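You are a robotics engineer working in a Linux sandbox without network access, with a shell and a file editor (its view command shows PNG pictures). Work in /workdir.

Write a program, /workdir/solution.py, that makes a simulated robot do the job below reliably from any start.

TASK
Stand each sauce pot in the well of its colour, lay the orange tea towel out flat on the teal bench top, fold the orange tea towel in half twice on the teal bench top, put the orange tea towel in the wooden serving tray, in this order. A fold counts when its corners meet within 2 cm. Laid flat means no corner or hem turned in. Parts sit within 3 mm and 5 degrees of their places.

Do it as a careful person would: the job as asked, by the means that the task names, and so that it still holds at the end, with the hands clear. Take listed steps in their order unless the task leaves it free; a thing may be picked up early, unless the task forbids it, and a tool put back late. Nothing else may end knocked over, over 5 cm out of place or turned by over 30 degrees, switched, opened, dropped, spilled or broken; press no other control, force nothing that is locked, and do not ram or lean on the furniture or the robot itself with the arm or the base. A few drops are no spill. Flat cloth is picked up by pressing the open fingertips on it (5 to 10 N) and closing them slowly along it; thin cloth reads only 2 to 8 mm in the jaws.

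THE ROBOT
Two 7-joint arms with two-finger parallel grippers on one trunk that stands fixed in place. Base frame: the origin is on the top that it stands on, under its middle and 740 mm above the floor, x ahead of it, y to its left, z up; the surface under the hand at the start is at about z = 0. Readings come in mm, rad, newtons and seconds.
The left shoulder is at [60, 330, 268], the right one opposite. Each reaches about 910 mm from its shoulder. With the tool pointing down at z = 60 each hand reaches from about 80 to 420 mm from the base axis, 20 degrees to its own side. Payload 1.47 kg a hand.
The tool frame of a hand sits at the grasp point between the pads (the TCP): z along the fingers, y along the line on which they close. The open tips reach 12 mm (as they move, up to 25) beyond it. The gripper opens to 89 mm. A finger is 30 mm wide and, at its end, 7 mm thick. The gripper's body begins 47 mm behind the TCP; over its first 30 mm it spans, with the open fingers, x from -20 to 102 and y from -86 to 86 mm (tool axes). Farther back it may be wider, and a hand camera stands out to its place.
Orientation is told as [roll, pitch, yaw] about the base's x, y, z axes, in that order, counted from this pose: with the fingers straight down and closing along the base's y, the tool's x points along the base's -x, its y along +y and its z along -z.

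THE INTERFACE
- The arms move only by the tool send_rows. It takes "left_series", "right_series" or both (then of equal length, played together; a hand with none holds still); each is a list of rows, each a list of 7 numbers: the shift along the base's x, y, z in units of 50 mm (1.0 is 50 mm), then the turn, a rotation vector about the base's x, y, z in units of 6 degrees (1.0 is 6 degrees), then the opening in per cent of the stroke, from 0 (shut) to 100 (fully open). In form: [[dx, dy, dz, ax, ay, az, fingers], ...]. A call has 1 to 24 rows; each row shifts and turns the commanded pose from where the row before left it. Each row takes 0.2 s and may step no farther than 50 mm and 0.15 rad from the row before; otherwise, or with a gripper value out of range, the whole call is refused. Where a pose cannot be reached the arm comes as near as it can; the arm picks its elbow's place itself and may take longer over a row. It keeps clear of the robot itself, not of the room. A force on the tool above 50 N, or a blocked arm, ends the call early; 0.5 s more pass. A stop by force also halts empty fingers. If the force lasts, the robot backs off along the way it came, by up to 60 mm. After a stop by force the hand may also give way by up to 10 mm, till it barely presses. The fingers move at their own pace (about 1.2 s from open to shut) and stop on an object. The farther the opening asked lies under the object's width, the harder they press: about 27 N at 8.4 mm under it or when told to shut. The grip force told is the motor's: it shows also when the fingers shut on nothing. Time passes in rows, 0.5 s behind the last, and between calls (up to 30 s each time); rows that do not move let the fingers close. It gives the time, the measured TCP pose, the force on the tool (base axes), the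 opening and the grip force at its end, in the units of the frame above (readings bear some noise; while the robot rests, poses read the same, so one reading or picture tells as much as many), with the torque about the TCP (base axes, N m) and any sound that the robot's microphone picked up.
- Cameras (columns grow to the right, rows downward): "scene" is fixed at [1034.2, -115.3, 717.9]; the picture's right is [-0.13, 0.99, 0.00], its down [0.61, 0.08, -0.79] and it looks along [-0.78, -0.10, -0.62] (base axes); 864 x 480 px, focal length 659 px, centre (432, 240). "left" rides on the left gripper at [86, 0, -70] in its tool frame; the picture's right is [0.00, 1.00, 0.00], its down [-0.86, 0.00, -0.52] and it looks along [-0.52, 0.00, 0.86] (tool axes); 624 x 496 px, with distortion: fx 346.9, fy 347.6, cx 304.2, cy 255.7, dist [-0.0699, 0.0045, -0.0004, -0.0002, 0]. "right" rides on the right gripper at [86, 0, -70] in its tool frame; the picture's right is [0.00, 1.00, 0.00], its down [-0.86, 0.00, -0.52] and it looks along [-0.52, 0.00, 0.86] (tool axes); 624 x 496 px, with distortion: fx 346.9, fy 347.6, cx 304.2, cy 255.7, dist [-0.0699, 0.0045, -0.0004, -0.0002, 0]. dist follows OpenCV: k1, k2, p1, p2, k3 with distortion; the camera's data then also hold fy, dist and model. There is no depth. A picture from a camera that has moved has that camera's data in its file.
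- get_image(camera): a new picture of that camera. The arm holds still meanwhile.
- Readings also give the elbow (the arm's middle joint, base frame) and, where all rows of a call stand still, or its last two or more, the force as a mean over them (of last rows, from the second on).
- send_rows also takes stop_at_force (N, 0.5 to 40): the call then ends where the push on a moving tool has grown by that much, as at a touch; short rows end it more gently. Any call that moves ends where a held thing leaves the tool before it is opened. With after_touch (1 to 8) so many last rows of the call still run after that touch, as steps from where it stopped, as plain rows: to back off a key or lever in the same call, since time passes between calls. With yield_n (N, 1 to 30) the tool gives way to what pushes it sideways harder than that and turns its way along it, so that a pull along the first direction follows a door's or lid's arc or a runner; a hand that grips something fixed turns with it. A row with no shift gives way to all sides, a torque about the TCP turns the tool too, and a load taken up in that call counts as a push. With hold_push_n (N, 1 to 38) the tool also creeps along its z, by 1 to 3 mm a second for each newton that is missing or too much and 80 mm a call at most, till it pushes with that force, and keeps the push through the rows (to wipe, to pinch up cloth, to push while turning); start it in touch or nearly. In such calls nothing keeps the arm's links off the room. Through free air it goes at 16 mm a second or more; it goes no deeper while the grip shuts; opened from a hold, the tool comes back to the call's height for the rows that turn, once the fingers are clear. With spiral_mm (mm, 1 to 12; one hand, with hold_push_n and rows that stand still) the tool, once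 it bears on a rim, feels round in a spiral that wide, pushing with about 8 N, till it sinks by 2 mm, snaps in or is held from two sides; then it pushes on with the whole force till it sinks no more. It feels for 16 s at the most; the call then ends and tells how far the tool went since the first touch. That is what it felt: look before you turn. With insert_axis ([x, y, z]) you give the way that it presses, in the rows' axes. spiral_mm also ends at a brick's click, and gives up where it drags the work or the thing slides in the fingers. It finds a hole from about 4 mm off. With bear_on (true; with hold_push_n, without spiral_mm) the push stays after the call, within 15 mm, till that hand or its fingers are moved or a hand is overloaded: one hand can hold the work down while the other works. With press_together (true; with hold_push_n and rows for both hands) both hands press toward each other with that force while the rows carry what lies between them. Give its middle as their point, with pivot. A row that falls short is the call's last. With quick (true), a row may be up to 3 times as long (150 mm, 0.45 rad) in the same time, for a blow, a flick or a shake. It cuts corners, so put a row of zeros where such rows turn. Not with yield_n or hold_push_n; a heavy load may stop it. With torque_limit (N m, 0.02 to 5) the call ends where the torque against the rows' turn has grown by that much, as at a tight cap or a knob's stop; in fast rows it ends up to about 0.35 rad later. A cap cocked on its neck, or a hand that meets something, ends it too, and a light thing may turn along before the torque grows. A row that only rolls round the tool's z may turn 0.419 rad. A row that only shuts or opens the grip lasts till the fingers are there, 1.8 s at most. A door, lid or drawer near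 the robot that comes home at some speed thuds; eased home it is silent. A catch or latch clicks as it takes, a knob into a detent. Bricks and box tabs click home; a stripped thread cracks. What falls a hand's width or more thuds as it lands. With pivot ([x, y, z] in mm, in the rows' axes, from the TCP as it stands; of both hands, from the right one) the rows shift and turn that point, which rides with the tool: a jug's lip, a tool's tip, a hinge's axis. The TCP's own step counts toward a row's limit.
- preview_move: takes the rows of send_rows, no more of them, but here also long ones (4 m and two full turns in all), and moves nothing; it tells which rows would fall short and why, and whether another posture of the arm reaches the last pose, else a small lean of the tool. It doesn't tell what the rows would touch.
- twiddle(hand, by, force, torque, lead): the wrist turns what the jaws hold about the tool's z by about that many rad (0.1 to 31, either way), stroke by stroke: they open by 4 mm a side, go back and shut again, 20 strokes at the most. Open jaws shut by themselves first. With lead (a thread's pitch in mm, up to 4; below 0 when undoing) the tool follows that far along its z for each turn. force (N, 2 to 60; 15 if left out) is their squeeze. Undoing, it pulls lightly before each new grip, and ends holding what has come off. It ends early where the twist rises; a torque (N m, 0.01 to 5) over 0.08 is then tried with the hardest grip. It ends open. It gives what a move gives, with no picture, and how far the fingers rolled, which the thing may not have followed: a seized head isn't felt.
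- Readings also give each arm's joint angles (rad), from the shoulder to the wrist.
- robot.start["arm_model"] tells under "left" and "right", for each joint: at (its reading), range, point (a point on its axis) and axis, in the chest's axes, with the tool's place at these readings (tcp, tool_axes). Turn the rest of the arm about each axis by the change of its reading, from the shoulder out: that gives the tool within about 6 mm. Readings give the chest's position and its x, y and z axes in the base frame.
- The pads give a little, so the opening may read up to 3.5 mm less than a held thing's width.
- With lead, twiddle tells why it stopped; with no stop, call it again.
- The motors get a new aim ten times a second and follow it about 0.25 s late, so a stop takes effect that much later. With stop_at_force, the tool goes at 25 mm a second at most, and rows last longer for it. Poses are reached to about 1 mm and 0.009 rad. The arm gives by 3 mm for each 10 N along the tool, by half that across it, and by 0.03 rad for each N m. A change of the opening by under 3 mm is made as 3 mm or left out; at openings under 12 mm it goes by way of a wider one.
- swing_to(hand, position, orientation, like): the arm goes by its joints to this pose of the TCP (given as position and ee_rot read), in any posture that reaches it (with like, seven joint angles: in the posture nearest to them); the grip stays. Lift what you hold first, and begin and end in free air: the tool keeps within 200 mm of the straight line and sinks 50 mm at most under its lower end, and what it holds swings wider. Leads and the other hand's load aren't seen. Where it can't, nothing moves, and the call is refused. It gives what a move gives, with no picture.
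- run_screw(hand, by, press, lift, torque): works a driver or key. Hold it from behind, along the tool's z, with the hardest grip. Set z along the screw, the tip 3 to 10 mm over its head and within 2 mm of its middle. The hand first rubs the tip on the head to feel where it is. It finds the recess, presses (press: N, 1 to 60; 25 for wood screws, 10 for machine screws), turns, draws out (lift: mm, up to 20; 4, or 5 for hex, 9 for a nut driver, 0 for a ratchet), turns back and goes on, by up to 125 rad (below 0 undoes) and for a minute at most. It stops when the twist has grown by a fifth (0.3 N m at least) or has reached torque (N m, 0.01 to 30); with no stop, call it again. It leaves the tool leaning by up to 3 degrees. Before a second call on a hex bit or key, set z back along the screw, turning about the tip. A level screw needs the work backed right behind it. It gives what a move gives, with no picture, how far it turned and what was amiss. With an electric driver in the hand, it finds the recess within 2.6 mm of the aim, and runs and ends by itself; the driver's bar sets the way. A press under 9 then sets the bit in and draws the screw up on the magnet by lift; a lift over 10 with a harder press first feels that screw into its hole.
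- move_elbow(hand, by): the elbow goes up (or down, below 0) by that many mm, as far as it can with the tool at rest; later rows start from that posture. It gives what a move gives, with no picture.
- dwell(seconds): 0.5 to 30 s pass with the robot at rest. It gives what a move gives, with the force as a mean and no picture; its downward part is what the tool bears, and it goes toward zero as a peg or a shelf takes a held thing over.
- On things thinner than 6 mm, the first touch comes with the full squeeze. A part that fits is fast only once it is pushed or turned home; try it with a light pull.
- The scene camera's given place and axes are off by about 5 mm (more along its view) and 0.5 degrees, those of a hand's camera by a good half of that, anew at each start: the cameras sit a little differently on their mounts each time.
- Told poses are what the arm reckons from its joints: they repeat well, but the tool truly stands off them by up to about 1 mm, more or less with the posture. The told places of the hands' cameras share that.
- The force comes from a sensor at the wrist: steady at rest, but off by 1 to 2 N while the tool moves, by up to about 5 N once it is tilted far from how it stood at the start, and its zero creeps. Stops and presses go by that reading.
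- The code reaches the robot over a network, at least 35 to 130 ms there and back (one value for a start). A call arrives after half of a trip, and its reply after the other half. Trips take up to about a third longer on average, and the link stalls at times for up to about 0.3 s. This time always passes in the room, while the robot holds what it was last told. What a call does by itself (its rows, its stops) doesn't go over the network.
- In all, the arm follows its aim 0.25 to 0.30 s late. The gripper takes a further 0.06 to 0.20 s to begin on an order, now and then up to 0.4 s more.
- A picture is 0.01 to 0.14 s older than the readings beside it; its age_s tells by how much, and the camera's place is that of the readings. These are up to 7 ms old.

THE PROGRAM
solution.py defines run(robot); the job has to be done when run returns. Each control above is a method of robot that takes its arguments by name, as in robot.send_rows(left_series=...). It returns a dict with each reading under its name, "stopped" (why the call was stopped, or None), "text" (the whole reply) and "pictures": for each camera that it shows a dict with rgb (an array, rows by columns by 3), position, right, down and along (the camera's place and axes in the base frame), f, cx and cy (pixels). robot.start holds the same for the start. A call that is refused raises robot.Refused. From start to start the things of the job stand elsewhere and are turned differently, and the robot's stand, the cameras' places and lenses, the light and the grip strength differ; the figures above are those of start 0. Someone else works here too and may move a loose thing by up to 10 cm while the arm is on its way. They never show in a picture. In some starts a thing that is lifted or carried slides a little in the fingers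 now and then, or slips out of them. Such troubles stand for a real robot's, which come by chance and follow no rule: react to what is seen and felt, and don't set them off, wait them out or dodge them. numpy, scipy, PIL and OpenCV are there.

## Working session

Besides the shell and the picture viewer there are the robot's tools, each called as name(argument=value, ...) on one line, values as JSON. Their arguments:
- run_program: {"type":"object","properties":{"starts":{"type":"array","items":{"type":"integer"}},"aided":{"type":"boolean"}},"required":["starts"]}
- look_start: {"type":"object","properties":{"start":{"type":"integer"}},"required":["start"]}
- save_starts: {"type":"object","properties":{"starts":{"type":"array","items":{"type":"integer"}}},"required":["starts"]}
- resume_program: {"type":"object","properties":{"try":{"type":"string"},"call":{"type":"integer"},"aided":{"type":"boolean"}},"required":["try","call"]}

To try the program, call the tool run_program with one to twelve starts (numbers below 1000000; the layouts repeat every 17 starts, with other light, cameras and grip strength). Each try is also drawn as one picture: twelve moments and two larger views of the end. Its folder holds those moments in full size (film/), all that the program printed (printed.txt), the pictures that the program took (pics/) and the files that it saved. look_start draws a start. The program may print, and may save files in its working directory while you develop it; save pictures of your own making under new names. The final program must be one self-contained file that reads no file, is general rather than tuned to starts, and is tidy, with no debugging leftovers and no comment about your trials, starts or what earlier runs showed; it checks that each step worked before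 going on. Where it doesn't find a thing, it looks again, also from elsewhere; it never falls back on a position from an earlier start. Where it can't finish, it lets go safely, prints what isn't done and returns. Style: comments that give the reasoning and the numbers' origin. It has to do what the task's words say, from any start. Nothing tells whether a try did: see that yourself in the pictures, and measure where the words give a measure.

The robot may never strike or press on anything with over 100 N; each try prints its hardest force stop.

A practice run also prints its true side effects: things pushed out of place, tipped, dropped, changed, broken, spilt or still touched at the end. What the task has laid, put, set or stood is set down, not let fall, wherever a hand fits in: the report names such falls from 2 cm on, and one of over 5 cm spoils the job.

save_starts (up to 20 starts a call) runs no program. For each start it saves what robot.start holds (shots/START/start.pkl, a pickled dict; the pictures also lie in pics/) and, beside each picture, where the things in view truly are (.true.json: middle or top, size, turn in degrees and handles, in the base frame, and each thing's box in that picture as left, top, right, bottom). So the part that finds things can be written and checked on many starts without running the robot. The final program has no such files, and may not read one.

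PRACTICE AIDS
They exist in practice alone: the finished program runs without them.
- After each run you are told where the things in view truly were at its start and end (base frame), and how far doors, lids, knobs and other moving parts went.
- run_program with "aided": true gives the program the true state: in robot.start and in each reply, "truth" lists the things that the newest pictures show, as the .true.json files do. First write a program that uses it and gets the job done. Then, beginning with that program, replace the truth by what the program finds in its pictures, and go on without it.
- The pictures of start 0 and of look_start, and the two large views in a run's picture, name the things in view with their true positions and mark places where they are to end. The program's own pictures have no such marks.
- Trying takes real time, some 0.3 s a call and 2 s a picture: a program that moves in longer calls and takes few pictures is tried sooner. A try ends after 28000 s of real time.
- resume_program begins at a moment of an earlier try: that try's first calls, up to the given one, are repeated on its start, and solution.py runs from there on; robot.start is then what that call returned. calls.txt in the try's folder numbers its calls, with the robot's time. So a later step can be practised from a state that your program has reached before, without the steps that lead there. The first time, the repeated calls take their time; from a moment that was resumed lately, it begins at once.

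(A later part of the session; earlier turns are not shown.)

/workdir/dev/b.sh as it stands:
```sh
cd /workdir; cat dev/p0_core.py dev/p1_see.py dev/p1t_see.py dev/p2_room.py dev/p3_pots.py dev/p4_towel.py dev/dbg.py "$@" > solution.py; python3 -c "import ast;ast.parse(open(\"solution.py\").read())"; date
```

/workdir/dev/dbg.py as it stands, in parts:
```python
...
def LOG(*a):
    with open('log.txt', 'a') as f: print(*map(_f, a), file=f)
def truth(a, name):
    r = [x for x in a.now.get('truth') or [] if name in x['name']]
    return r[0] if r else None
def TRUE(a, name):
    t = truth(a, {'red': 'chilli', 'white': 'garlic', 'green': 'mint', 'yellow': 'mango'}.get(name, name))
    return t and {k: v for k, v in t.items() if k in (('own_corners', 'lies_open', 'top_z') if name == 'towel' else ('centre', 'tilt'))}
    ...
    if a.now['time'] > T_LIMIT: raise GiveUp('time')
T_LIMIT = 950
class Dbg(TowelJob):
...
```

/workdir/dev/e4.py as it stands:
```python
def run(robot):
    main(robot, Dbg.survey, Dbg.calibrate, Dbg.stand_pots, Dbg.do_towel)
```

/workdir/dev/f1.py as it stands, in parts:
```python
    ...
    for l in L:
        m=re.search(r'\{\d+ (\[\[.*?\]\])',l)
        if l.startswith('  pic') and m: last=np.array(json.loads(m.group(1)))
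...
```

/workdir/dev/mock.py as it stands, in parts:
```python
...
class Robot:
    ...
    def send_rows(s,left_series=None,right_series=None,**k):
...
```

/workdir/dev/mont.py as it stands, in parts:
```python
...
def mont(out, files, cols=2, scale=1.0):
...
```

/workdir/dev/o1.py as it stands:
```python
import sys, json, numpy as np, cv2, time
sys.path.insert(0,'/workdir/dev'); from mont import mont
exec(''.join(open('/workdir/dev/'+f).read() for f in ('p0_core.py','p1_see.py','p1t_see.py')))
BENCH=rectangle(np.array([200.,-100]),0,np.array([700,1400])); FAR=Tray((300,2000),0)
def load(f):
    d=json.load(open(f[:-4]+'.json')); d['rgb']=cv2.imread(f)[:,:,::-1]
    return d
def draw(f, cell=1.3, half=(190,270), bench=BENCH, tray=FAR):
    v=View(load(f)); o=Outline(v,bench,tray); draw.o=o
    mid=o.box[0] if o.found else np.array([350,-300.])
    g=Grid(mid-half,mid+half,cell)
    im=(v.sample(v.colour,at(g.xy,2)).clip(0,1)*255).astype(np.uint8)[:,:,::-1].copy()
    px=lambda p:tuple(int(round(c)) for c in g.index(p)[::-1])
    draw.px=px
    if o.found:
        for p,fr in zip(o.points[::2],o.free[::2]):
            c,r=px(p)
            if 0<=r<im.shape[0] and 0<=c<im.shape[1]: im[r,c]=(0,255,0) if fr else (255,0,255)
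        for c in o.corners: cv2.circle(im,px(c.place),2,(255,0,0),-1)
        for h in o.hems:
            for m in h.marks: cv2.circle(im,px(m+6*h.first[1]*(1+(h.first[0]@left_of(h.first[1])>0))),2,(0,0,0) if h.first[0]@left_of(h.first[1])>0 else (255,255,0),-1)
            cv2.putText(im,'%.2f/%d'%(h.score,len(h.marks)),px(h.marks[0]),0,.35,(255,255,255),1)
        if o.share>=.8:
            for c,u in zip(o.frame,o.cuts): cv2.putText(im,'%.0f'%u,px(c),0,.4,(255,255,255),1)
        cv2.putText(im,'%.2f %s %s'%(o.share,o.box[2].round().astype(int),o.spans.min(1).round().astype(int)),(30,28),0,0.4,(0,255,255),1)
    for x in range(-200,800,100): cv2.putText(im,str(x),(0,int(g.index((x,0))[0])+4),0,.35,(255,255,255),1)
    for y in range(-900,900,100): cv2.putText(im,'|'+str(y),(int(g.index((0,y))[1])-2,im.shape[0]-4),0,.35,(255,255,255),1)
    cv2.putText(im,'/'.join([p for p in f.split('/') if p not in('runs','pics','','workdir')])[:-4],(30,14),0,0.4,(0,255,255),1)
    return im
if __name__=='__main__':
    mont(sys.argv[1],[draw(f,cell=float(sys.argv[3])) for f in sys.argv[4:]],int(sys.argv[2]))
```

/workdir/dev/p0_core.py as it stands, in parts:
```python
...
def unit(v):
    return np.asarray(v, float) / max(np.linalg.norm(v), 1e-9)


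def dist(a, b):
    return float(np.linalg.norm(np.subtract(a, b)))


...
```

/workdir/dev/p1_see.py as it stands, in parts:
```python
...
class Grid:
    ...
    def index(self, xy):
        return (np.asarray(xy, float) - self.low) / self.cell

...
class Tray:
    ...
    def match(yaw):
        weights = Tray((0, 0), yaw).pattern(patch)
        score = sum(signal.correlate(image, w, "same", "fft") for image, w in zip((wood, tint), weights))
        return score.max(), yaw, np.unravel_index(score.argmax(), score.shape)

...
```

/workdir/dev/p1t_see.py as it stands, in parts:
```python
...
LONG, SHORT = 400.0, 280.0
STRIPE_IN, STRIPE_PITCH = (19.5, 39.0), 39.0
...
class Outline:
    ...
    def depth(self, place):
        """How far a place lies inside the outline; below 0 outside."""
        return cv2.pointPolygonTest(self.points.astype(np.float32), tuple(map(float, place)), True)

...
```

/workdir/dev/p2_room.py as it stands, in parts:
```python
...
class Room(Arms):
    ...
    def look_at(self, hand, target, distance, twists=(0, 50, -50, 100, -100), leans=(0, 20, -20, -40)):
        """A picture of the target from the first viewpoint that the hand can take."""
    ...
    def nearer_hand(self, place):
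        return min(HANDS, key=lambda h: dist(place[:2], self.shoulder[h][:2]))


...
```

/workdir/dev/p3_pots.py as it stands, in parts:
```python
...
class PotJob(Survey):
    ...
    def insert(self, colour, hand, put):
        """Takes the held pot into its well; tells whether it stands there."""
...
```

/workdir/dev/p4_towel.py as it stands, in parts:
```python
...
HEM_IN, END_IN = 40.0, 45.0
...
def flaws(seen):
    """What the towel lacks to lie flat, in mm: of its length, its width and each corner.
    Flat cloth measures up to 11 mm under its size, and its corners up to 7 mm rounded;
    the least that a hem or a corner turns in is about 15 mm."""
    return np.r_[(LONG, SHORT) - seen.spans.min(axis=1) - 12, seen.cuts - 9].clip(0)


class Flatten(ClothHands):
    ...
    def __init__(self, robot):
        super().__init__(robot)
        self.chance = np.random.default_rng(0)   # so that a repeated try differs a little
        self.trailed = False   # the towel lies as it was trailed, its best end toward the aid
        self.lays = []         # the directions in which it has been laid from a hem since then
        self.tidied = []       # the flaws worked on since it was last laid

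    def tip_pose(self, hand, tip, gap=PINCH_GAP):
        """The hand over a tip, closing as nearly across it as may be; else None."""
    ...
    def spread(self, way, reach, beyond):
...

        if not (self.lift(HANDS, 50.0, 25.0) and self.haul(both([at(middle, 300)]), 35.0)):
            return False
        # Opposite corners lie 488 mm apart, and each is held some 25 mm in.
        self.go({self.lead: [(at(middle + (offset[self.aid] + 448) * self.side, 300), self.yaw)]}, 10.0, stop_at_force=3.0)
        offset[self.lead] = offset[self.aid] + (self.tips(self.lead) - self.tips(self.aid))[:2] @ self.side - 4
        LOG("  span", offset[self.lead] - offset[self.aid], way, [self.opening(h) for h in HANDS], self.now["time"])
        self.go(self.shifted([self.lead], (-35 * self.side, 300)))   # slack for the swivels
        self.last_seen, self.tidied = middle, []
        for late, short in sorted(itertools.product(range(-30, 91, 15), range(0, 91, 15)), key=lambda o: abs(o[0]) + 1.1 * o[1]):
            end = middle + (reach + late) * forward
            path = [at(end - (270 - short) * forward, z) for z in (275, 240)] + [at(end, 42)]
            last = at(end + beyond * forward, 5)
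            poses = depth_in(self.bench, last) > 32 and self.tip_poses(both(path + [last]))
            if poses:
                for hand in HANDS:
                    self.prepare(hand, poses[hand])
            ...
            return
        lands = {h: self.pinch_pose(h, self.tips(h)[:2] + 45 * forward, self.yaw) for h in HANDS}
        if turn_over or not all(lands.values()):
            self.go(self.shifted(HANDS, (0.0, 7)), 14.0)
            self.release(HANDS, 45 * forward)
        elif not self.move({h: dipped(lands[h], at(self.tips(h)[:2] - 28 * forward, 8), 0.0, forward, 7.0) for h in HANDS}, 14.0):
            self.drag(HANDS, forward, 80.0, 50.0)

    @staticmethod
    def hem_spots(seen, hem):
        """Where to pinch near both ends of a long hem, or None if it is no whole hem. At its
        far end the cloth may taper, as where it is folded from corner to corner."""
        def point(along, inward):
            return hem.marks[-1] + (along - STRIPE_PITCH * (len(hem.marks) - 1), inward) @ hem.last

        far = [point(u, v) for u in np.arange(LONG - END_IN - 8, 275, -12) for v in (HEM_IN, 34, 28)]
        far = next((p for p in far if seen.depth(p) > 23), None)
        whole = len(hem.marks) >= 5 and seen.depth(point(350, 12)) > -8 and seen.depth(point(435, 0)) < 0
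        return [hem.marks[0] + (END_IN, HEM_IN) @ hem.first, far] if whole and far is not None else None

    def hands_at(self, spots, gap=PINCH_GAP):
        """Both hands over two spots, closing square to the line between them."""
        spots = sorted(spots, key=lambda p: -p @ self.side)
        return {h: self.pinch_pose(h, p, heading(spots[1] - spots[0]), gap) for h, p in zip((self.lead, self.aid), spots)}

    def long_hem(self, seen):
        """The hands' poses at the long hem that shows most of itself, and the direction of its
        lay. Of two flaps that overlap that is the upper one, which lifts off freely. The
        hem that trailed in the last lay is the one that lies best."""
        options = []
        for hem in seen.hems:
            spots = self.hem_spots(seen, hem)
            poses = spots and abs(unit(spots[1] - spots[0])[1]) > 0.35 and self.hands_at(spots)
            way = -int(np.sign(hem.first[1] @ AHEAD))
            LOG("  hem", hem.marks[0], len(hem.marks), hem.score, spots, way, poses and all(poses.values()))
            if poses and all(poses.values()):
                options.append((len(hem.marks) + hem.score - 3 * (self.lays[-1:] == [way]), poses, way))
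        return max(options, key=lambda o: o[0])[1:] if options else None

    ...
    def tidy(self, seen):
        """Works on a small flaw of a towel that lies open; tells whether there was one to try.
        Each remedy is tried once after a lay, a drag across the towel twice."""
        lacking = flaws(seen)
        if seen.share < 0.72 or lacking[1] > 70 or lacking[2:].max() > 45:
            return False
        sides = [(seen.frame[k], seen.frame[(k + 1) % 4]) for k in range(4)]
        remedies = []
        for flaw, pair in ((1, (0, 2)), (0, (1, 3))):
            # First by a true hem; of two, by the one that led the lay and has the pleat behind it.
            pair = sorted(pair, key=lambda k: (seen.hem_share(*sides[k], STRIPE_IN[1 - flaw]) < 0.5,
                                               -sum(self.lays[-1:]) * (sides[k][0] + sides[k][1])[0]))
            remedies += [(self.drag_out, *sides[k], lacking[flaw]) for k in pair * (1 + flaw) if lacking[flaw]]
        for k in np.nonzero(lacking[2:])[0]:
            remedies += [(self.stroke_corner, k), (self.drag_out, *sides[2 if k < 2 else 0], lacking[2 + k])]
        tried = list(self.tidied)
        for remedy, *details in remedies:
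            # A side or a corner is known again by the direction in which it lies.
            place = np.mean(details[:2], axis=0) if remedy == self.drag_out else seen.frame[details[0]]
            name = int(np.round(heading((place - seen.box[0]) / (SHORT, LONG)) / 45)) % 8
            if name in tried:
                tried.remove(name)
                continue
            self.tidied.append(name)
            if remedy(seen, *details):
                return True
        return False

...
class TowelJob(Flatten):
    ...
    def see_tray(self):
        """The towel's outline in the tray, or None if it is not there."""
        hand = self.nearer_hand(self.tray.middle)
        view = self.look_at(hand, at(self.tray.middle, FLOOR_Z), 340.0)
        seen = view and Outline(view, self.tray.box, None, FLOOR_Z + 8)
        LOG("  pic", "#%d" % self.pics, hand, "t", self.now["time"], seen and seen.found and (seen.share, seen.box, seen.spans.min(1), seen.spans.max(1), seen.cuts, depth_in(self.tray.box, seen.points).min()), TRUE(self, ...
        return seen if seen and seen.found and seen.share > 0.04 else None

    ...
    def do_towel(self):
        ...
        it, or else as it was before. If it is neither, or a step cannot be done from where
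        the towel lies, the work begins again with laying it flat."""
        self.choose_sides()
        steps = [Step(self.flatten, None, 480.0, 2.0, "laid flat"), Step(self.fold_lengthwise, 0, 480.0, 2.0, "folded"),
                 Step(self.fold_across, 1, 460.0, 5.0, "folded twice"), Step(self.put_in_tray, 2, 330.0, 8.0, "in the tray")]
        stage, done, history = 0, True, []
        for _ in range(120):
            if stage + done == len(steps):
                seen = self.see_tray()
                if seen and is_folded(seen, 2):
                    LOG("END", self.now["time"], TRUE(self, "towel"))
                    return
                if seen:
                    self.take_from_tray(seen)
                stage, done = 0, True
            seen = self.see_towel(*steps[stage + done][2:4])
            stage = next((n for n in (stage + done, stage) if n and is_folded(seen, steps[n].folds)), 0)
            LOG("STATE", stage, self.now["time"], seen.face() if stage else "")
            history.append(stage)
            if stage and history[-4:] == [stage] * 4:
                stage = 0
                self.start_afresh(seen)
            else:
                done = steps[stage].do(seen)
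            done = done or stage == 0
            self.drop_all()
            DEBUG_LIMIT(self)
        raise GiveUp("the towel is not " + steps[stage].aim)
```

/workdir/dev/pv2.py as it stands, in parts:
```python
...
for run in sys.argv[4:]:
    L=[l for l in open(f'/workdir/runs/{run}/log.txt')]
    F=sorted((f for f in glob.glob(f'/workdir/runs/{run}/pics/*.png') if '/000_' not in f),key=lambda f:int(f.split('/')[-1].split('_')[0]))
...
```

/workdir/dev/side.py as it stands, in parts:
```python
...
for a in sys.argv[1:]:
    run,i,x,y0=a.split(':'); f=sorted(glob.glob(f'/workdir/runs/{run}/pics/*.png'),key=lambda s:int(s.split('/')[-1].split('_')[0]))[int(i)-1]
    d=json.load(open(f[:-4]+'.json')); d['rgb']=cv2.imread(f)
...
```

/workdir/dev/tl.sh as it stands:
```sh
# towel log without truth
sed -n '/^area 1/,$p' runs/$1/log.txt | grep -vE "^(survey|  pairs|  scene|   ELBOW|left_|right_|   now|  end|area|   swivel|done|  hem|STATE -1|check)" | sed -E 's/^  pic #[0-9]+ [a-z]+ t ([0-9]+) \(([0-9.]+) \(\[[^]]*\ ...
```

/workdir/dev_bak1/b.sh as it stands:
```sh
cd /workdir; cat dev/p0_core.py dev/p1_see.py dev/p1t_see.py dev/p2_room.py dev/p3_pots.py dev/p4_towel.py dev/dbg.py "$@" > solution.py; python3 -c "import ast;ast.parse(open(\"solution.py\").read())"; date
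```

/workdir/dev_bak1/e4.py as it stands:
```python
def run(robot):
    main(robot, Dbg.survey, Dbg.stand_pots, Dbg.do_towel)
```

View /workdir/v/a.png

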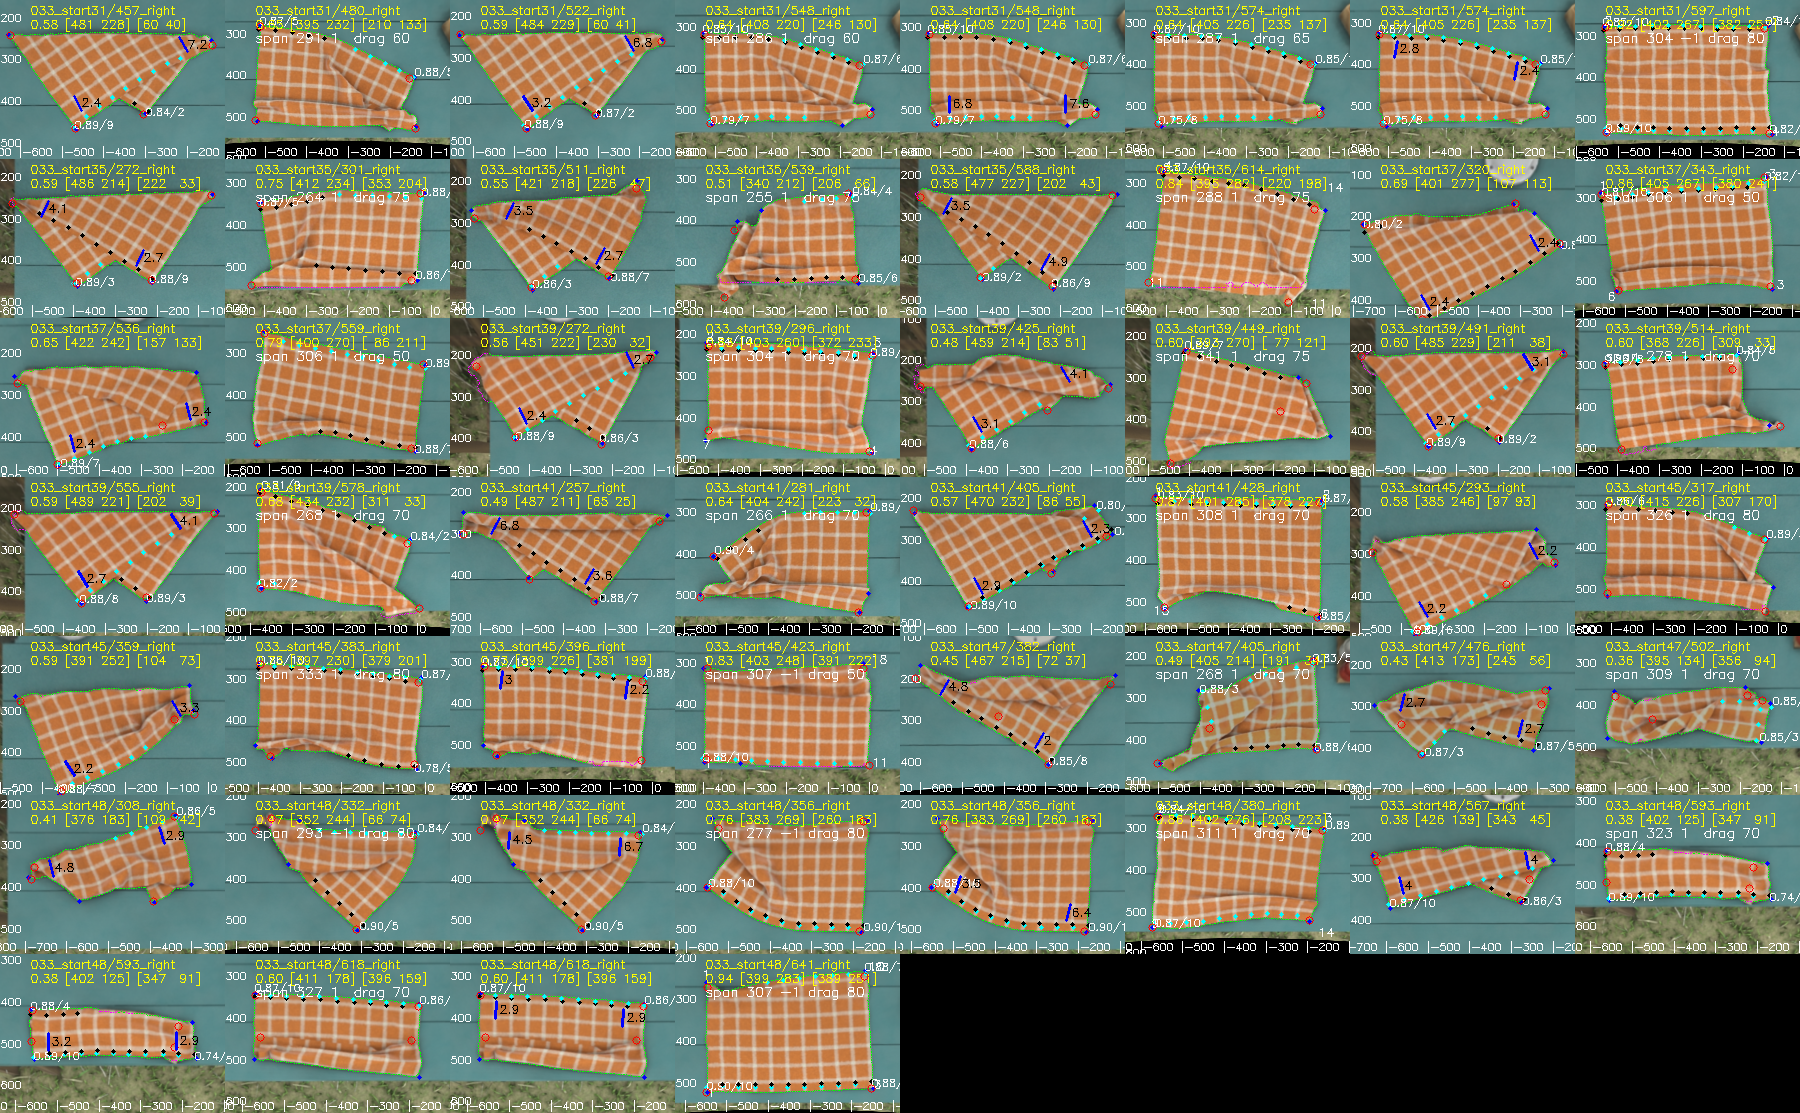

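```bash
cd /workdir; cat > dev/pv3.py <<'E'
"""pv3.py out cols cell minshare regex runs: towel pictures (by see_towel) whose next FLATTEN/TIDY line matches"""
import sys,glob,re; sys.path.insert(0,'/workdir/dev')
from o1 import *
def items(run,pat,lo):
    L=[l for l in open(f'/workdir/runs/{run}/log.txt')]
    F=sorted((f for f in glob.glob(f'/workdir/runs/{run}/pics/*.png') if '/000_' not in f),key=lambda f:int(f.split('/')[-1].split('_')[0]))
    for i,l in enumerate(L):
        if l.startswith('STATE'):
            b=max(k for k in range(i) if L[k].startswith('  pic '))
            nx=next((x for x in L[i+1:] if re.match('FLATTEN|TIDY|FOLD|CARRY|STATE',x)),'')
            m=re.search(r'\(([0-9.]+) ',L[b])
            if m and float(m.group(1))>=lo and re.search(pat,l.strip()+' '+nx): yield F[int(re.search(r'#(\d+)',L[b]).group(1))-1],L[b],nx
if __name__=='__main__':
    ims=[]
    for run in sys.argv[6:]:
        for f,l,nx in items(run,sys.argv[5],float(sys.argv[4])):
            im=draw(f,float(sys.argv[3])); cv2.putText(im,'t'+l.split()[4]+' '+nx.strip()[:24],(30,42),0,.4,(255,255,255),1)
            m=re.search(r'(\[\[.*?\]\])',l)
            if m:
                for p in json.loads(m.group(1)): cv2.circle(im,draw.px(np.array(p[:2])),4,(0,0,255),1)
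            ims.append(im)
    mont(sys.argv[1],ims[:48],int(sys.argv[2]))
E
python3 dev/pv3.py v/a.png 7 2.1 0.47 "heap|trailed" 033_start{11,31,35,37,39,41,45,47}
```

```text
(no output)
```

View /workdir/v/a.png

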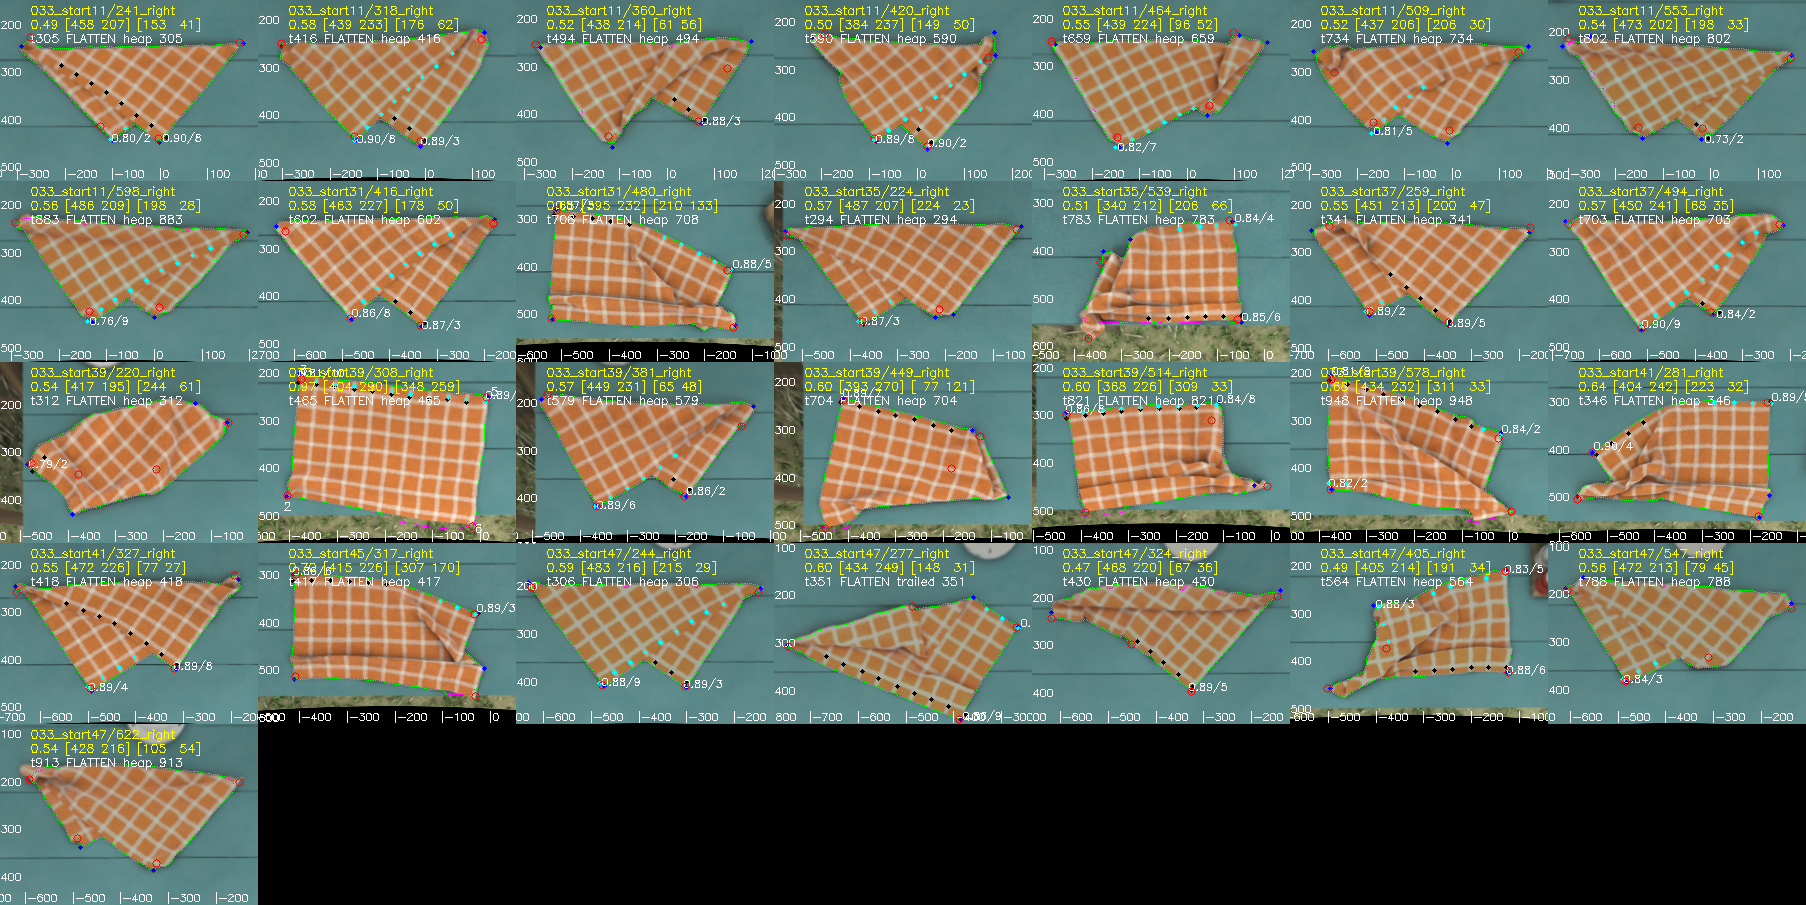

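```bash
cd /workdir; python3 - <<'E'
s=open('dev/p4_towel.py').read()
a=s.index("    @staticmethod\n    def hem_spots")
b=s.index("    def hands_at(")
s=s[:a]+'''    @staticmethod
    def hem_spots(seen, hem):
        """Where to pinch near both ends of a long hem, or None. If its far corner does not show,
        the cloth may taper there, as where it is folded from corner to corner. A finger that
        lands beyond that fold sweeps both layers up, so the far pinch keeps 10 mm inside."""
        def point(along, inward):
            return hem.marks[-1] + (along - STRIPE_PITCH * (len(hem.marks) - 1), inward) @ hem.last

        def margin(u, v):
            return min(10.0, seen.depth(point(u, v - 20)) + 8, *(seen.depth(point(u + s, v + 27)) for s in (-15, 15)))

        near = hem.marks[0] + (END_IN, HEM_IN) @ hem.first
        for mate in seen.hems:
            way = mate.marks[0] - hem.marks[0]
            if (300 < np.linalg.norm(way) < LONG + 15 and min(unit(way) @ hem.first[0], -unit(way) @ mate.first[0]) > 0.8
                    and hem.first[1] @ mate.first[1] > 0.4 and len(hem.marks) + len(mate.marks) >= 7):
                return [near, mate.marks[0] + (END_IN, HEM_IN) @ mate.first]
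        # The two hands need 220 mm between them.
        far = max(itertools.product(np.arange(LONG - END_IN - 8, 262, -12), (HEM_IN, 34, 28)), key=lambda p: margin(*p))
        return [near, point(*far)] if len(hem.marks) >= 5 and margin(*far) > -6 else None

'''+s[b:]
s=s.replace("options.append((len(hem.marks) + hem.score - 3 * (self.lays[-1:] == [way]), poses, way))",
"options.append((len(hem.marks) + dist(*spots) / 20 - 8 * (self.lays[-1:] == [way]), poses, way))")
open('dev/p4_towel.py','w').write(s)
s=open('dev/o1.py').read()
s=s.replace("BENCH=rect","_s=open('/workdir/dev/p4_towel.py').read(); HEM_IN,END_IN=40.,45.\nimport textwrap; exec(textwrap.dedent(_s[_s.index('    def hem_spots'):_s.index('    def hands_at')]))\nBENCH=rect",1)
s=s.replace("        if o.share>=.8:","            sp=hem_spots(o,h)\n            for p in sp or (): d=20*h.first[1]; cv2.line(im,px(p-d),px(p+d),(255,0,0),2)\n        if o.share>=.8:")
open('dev/o1.py','w').write(s)
E
python3 dev/pv3.py v/a.png 8 2.4 0.45 "heap|trailed|hem" 033_start{11,31,35,37,39,41,45,47}
```

```text
(no output)
```

View /workdir/v/a.png

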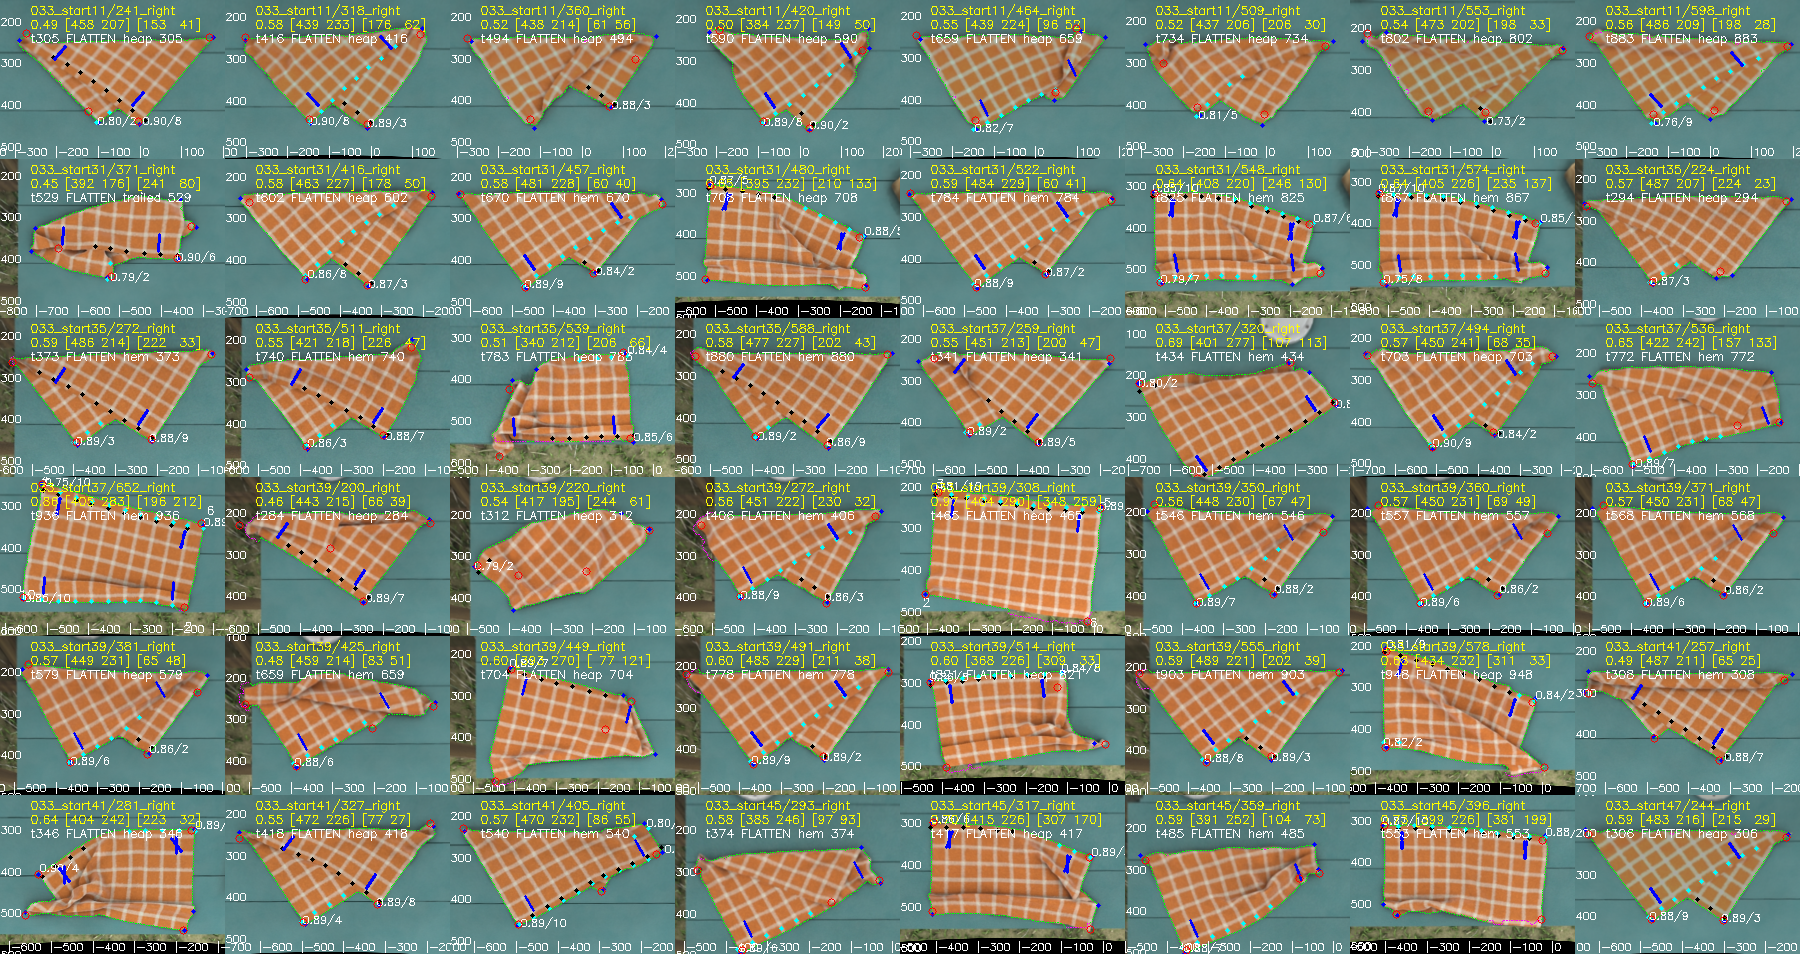

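```bash
cd /workdir; grep -A9 "FLATTEN hem 546" runs/033_start39/log.txt | cut -c1-250; grep -B1 -A3 "STOP" runs/033_start45/log.txt | cut -c1-220 | head -30; cat dev/p1_see.py | head -60
```

```text
FLATTEN hem 546
   MOVED
  pic #46 right t 557 (0.578 ([303,-267] 87.9 [453,233]) [68.7,50.2] [450,211] [3.1,1.1,20.8,21.9] 1) {34 [[397,-184,11],[182,-471,1],[418,-369,4],[249,-64,8]] 0.55}
STATE -1 557
  hem [422,-371] 6 0.887 ([365,-351] [226,-133]) 1 True
  hem [392,-180] 2 0.866 None 1 None
FLATTEN hem 557
   MOVED
  pic #48 right t 568 (0.576 ([303,-267] 87.6 [453,233]) [67.3,47.6] [448,210] [3.2,1.4,22.6,22.1] 1) {34 [[397,-184,11],[182,-471,1],[418,-369,4],[249,-64,8]] 0.55}
STATE -1 568
   OFF 204 left [316,-99,67] [320,-104,74] 76.9 [0.0,0.0]
   STOP 205 stopped in row 7 (left hand): the force on the tool passed its limit at 50 N (the readings are from after the 
   STOP 206 stopped in row 1 (left hand): the force on the tool passed its limit at 50 N (the readings are from after the 
  pic #31 right t 307 (0.334 ([350,-235] 100 [366,147]) [205,55] [362,140] [5.8,51.0,13.9,14.4] 0.993) {47 [[354,-42,6],[379,-338,1],[409,-401,6],[379,-79,1]] 0.33}
STATE -1 307
FLATTEN heap 307


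# ------------------------------------------------- finding the rigid things

# Sizes in mm, measured in the hand cameras' pictures.
POT_RADIUS, POT_HEIGHT = 17.3, 60.0
COLOURS = ("red", "white", "green", "yellow")
RIM_RADIUS, RIM_Z, WELL_PITCH = 21.0, 24.0, 48.0   # middle of the 4 mm wide rim
FLOOR_Z, WALL_Z = 6.0, 32.0                        # the tray's floor and wall top
BOX = np.array([194.0, 240.0])                     # the tray without the wells' shelf
ROW_OFFSET, SHELF_END = 156.0, 182.0               # wells and shelf, from the box's middle


class Grid:
    """Square cells on the bench; the rows run along x, the columns along y."""

    def __init__(self, low, high, cell):
        self.low, self.cell = np.array(low, float), cell
        self.xy = np.stack(np.meshgrid(*(np.arange(a, b, cell) for a, b in zip(low, high)),
                                       indexing="ij"), axis=-1)

    def index(self, xy):
        return (np.asarray(xy, float) - self.low) / self.cell

    def place(self, index):
        return self.low + np.asarray(index, float) * self.cell

    def share(self, views, material, z):
        """For each cell, the share of the views seeing it that show the material."""
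        shown, seen = 0.0, 0.3
        for view in views:
            shown = shown + view.sample(view.mask[material], at(self.xy, z))
            clear = view.mask[material] | ~(view.mask["dark"] | view.mask["white"])
            seen = seen + view.sample(clear, at(self.xy, z))
        return shown / seen


def square(middle, span):
    """Places 2 mm apart, up to `span` either way from the middle."""
    return Grid(middle - span, middle + span, 2.0).xy.reshape(-1, 2)


def outline(mask):
    """The outer contour of the mask's largest patch, as (column, row) points."""
    contours = cv2.findContours(mask.astype(np.uint8), cv2.RETR_EXTERNAL, cv2.CHAIN_APPROX_NONE)[0]
    return max(contours, key=cv2.contourArea)[:, 0] if contours else np.zeros((0, 2), np.int32)


def depth_in(polygon, points):
    """How far the points lie inside a convex, anticlockwise polygon; below 0 outside."""
    edges = np.roll(polygon, -1, axis=0) - polygon
    inward = left_of(edges / np.linalg.norm(edges, axis=1, keepdims=True))
    return (np.asarray(points)[..., :2] @ inward.T - (polygon * inward).sum(axis=1)).min(axis=-1)


def rectangle(middle, yaw, size):
    signs = np.array([[-1, -1], [1, -1], [1, 1], [-1, 1]]) / 2
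    return middle + signs * size @ direction([yaw, yaw + 90])
```

```bash
cd /workdir; cat > solution.py <<'E'
import time
def run(robot):
    t=time.time()
    for k in range(6): robot.send_rows(left_series=[[0,0,0.1*(-1)**k,0,0,0,100]]*5)
    print(time.strftime('%H:%M:%S',time.gmtime(t)),time.strftime('%H:%M:%S',time.gmtime()))
E
```

```text
(no output)
```

run_program(starts=[0], aided=true)

```text
start 0: the program ran to its end; ended at 10 s after 6 calls; force stops 0; side effects: none; picture: runs/071_start0/film.png
truly, at the start (base frame, mm): wooden serving tray middle [315.0, 2.0, 16.0], turned 147.0 degrees; chilli sauce pot middle [140.0, -229.0, 30.0], turned 8.0 degrees; garlic sauce pot middle [127.0, -590.0, 30.0], turned -80.0 degrees; mint sauce pot middle [235.0, -384.0, 30.0], turned 55.0 degrees; mango sauce pot middle [4.0, -208.0, 30.0], turned 60.0 degrees; orange tea towel middle [434.0, -449.0, 29.0], its own corners [[491.0, -539.0, 7.0], [401.0, -488.0, 1.0], [467.0, -402.0, 1.0], [462.0, -511.0, 45.0]], 15% lying open; teal bench top top [200.0, -100.0, 0.0], turned 90.0 degrees; serving tray top [332.0, 28.0, 6.0], turned 147.0 degrees
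truly, at the end (base frame, mm): wooden serving tray middle [315.0, 2.0, 16.0], turned 147.0 degrees; chilli sauce pot middle [140.0, -229.0, 30.0], turned 8.0 degrees; garlic sauce pot middle [127.0, -590.0, 30.0], turned -80.0 degrees; mint sauce pot middle [235.0, -384.0, 30.0], turned 55.0 degrees; mango sauce pot middle [4.0, -208.0, 30.0], turned 60.0 degrees; orange tea towel middle [434.0, -449.0, 29.0], its own corners [[491.0, -539.0, 7.0], [401.0, -488.0, 1.0], [467.0, -402.0, 1.0], [462.0, -511.0, 45.0]], 15% lying open; teal bench top top [200.0, -100.0, 0.0], turned 90.0 degrees; serving tray top [332.0, 28.0, 6.0], turned 147.0 degrees
09:04:06 09:04:15
```

run_program(starts=[1], aided=true)

```text
start 1: the program ran to its end; ended at 10 s after 6 calls; force stops 0; side effects: none; picture: runs/072_start1/film.png
truly, at the start (base frame, mm): wooden serving tray middle [299.0, 352.0, 16.0], turned -164.0 degrees; chilli sauce pot middle [142.0, -191.0, 30.0], turned -109.0 degrees; garlic sauce pot middle [49.0, 97.0, 30.0], turned -7.0 degrees; mint sauce pot middle [134.0, 53.0, 30.0], turned 180.0 degrees; mango sauce pot middle [367.0, 42.0, 30.0], turned 150.0 degrees; orange tea towel middle [406.0, -228.0, 25.0], its own corners [[474.0, -292.0, 16.0], [384.0, -271.0, 1.0], [428.0, -193.0, 27.0], [475.0, -288.0, 44.0]], 19% lying open; teal bench top top [200.0, 100.0, 0.0], turned 90.0 degrees; serving tray top [290.0, 381.0, 6.0], turned -164.0 degrees
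truly, at the end (base frame, mm): wooden serving tray middle [299.0, 352.0, 16.0], turned -164.0 degrees; chilli sauce pot middle [142.0, -191.0, 30.0], turned -109.0 degrees; garlic sauce pot middle [49.0, 97.0, 30.0], turned -7.0 degrees; mint sauce pot middle [134.0, 53.0, 30.0], turned 180.0 degrees; mango sauce pot middle [367.0, 42.0, 30.0], turned 150.0 degrees; orange tea towel middle [406.0, -228.0, 25.0], its own corners [[474.0, -292.0, 16.0], [384.0, -271.0, 1.0], [428.0, -193.0, 27.0], [475.0, -288.0, 44.0]], 19% lying open; teal bench top top [200.0, 100.0, 0.0], turned 90.0 degrees; serving tray top [290.0, 381.0, 6.0], turned -164.0 degrees
09:04:46 09:04:53
```

```bash
cd /workdir; python3 - <<'E'
s=open('dev/p4_towel.py').read()
s=s.replace('''            history.append(stage)
''','''            history.append(stage)
            DEBUG_CORNERS(self, stage, history)
''')
s=s.replace('''                seen = self.see_tray()
''','''                seen = self.see_tray()
                DEBUG_CORNERS(self, 4, [4])
''')
# stop tidying that leads nowhere
s=s.replace('''        lacking = flaws(seen)
        if seen.share < 0.72 or lacking[1] > 70 or lacking[2:].max() > 45:
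            return False
''','''        lacking = flaws(seen)
        self.shares.append(seen.share)
        stalled = len(self.shares) > 2 and seen.share < min(0.9, self.shares[-3] + 0.04)
        if seen.share < 0.72 or lacking[1] > 70 or lacking[2:].max() > 45 or stalled:
            return False
''')
s=s.replace("self.last_seen, self.tidied = middle, []","self.last_seen, self.tidied, self.shares = middle, [], []")
s=s.replace('''        self.tidied = []       # the flaws worked on since it was last laid
''','''        self.tidied = []       # the flaws worked on since it was last laid
        self.shares = []       # and how much of it lay open before each
''')
open('dev/p4_towel.py','w').write(s)
s=open('dev/dbg.py').read()
s=s.replace("T_LIMIT = 950",'''T_LIMIT = 1150
def DEBUG_CORNERS(a, stage, history):
    t = truth(a, 'towel')
    if not (a.aided and t and stage >= 2 and history[-2:] != [stage] * 2): return
    C = np.array(t['own_corners'], float); mid = np.array(t['centre'][:2], float)
    groups = [C] if stage > 2 else [C[[0, 3]], C[[1, 2]]]
    LOG('SPREAD', stage, [round(max(dist(p, q) for p in g for q in g)) for g in groups], C)
    for g in groups:
        c = g.mean(axis=0); hand = a.nearer_hand(c)
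        v = a.look_at(hand, c, 170.0)
        if v: LOG('  close', stage, '#%d' % a.pics, hand, TRUE(a, 'towel'))''')
open('dev/dbg.py','w').write(s)
E
grep -n "own_corners" runs/033_start35/log.txt | head -1; grep -B1 "STATE 1 510" runs/033_start35/log.txt; python3 -c "
import json;print([t for t in json.load(open('/workdir/shots/0/pics/000_scene.true.json'))['things'] if 'towel' in t['name']])"
```

```text
  pic #48 right t 510 (0.502 ([353,-247] 90.3 [402,149]) [395,141] [402,143] [2.09,3.19,1.78,3.48] 1) {15 [[414,-46,1],[415,-441,1],[419,-447,2],[418,-56,1]] 0.5}
STATE 1 510
[{'name': 'orange tea towel', 'centre': [434.0, -449.0, 29.0], 'corners': [[456.0, -357.0, 1.0], [387.0, -371.0, 18.0], [448.0, -552.0, 1.0], [491.0, -539.0, 7.0]], 'top_z': 94.0, 'own_corners': [[491.0, -539.0, 7.0], [401.0, -488.0, 1.0], [467.0, -402.0, 1.0], [462.0, -511.0, 45.0]], 'lies_open': 0.15, 'box': [183, 299, 327, 393]}]
```

```bash
cd /workdir; sh dev/b.sh dev/e4.py; OMP_NUM_THREADS=1 M=a timeout 500 python3 dev/mock.py 2 2>&1 | tail -8 | cut -c1-600
```

```text
ik 90 right [455. -19. 140.] [461. -22. 145.]
ik 620 right [ 256. -603.   70.] [ 255. -554.  108.]
GIVEUP time
2 t=1191 964 swings 17 rear -207 4; GIVEUP time; done 1191 84.2;  [0.7, 1.2, 1.5, 1.3]
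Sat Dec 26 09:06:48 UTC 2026
```

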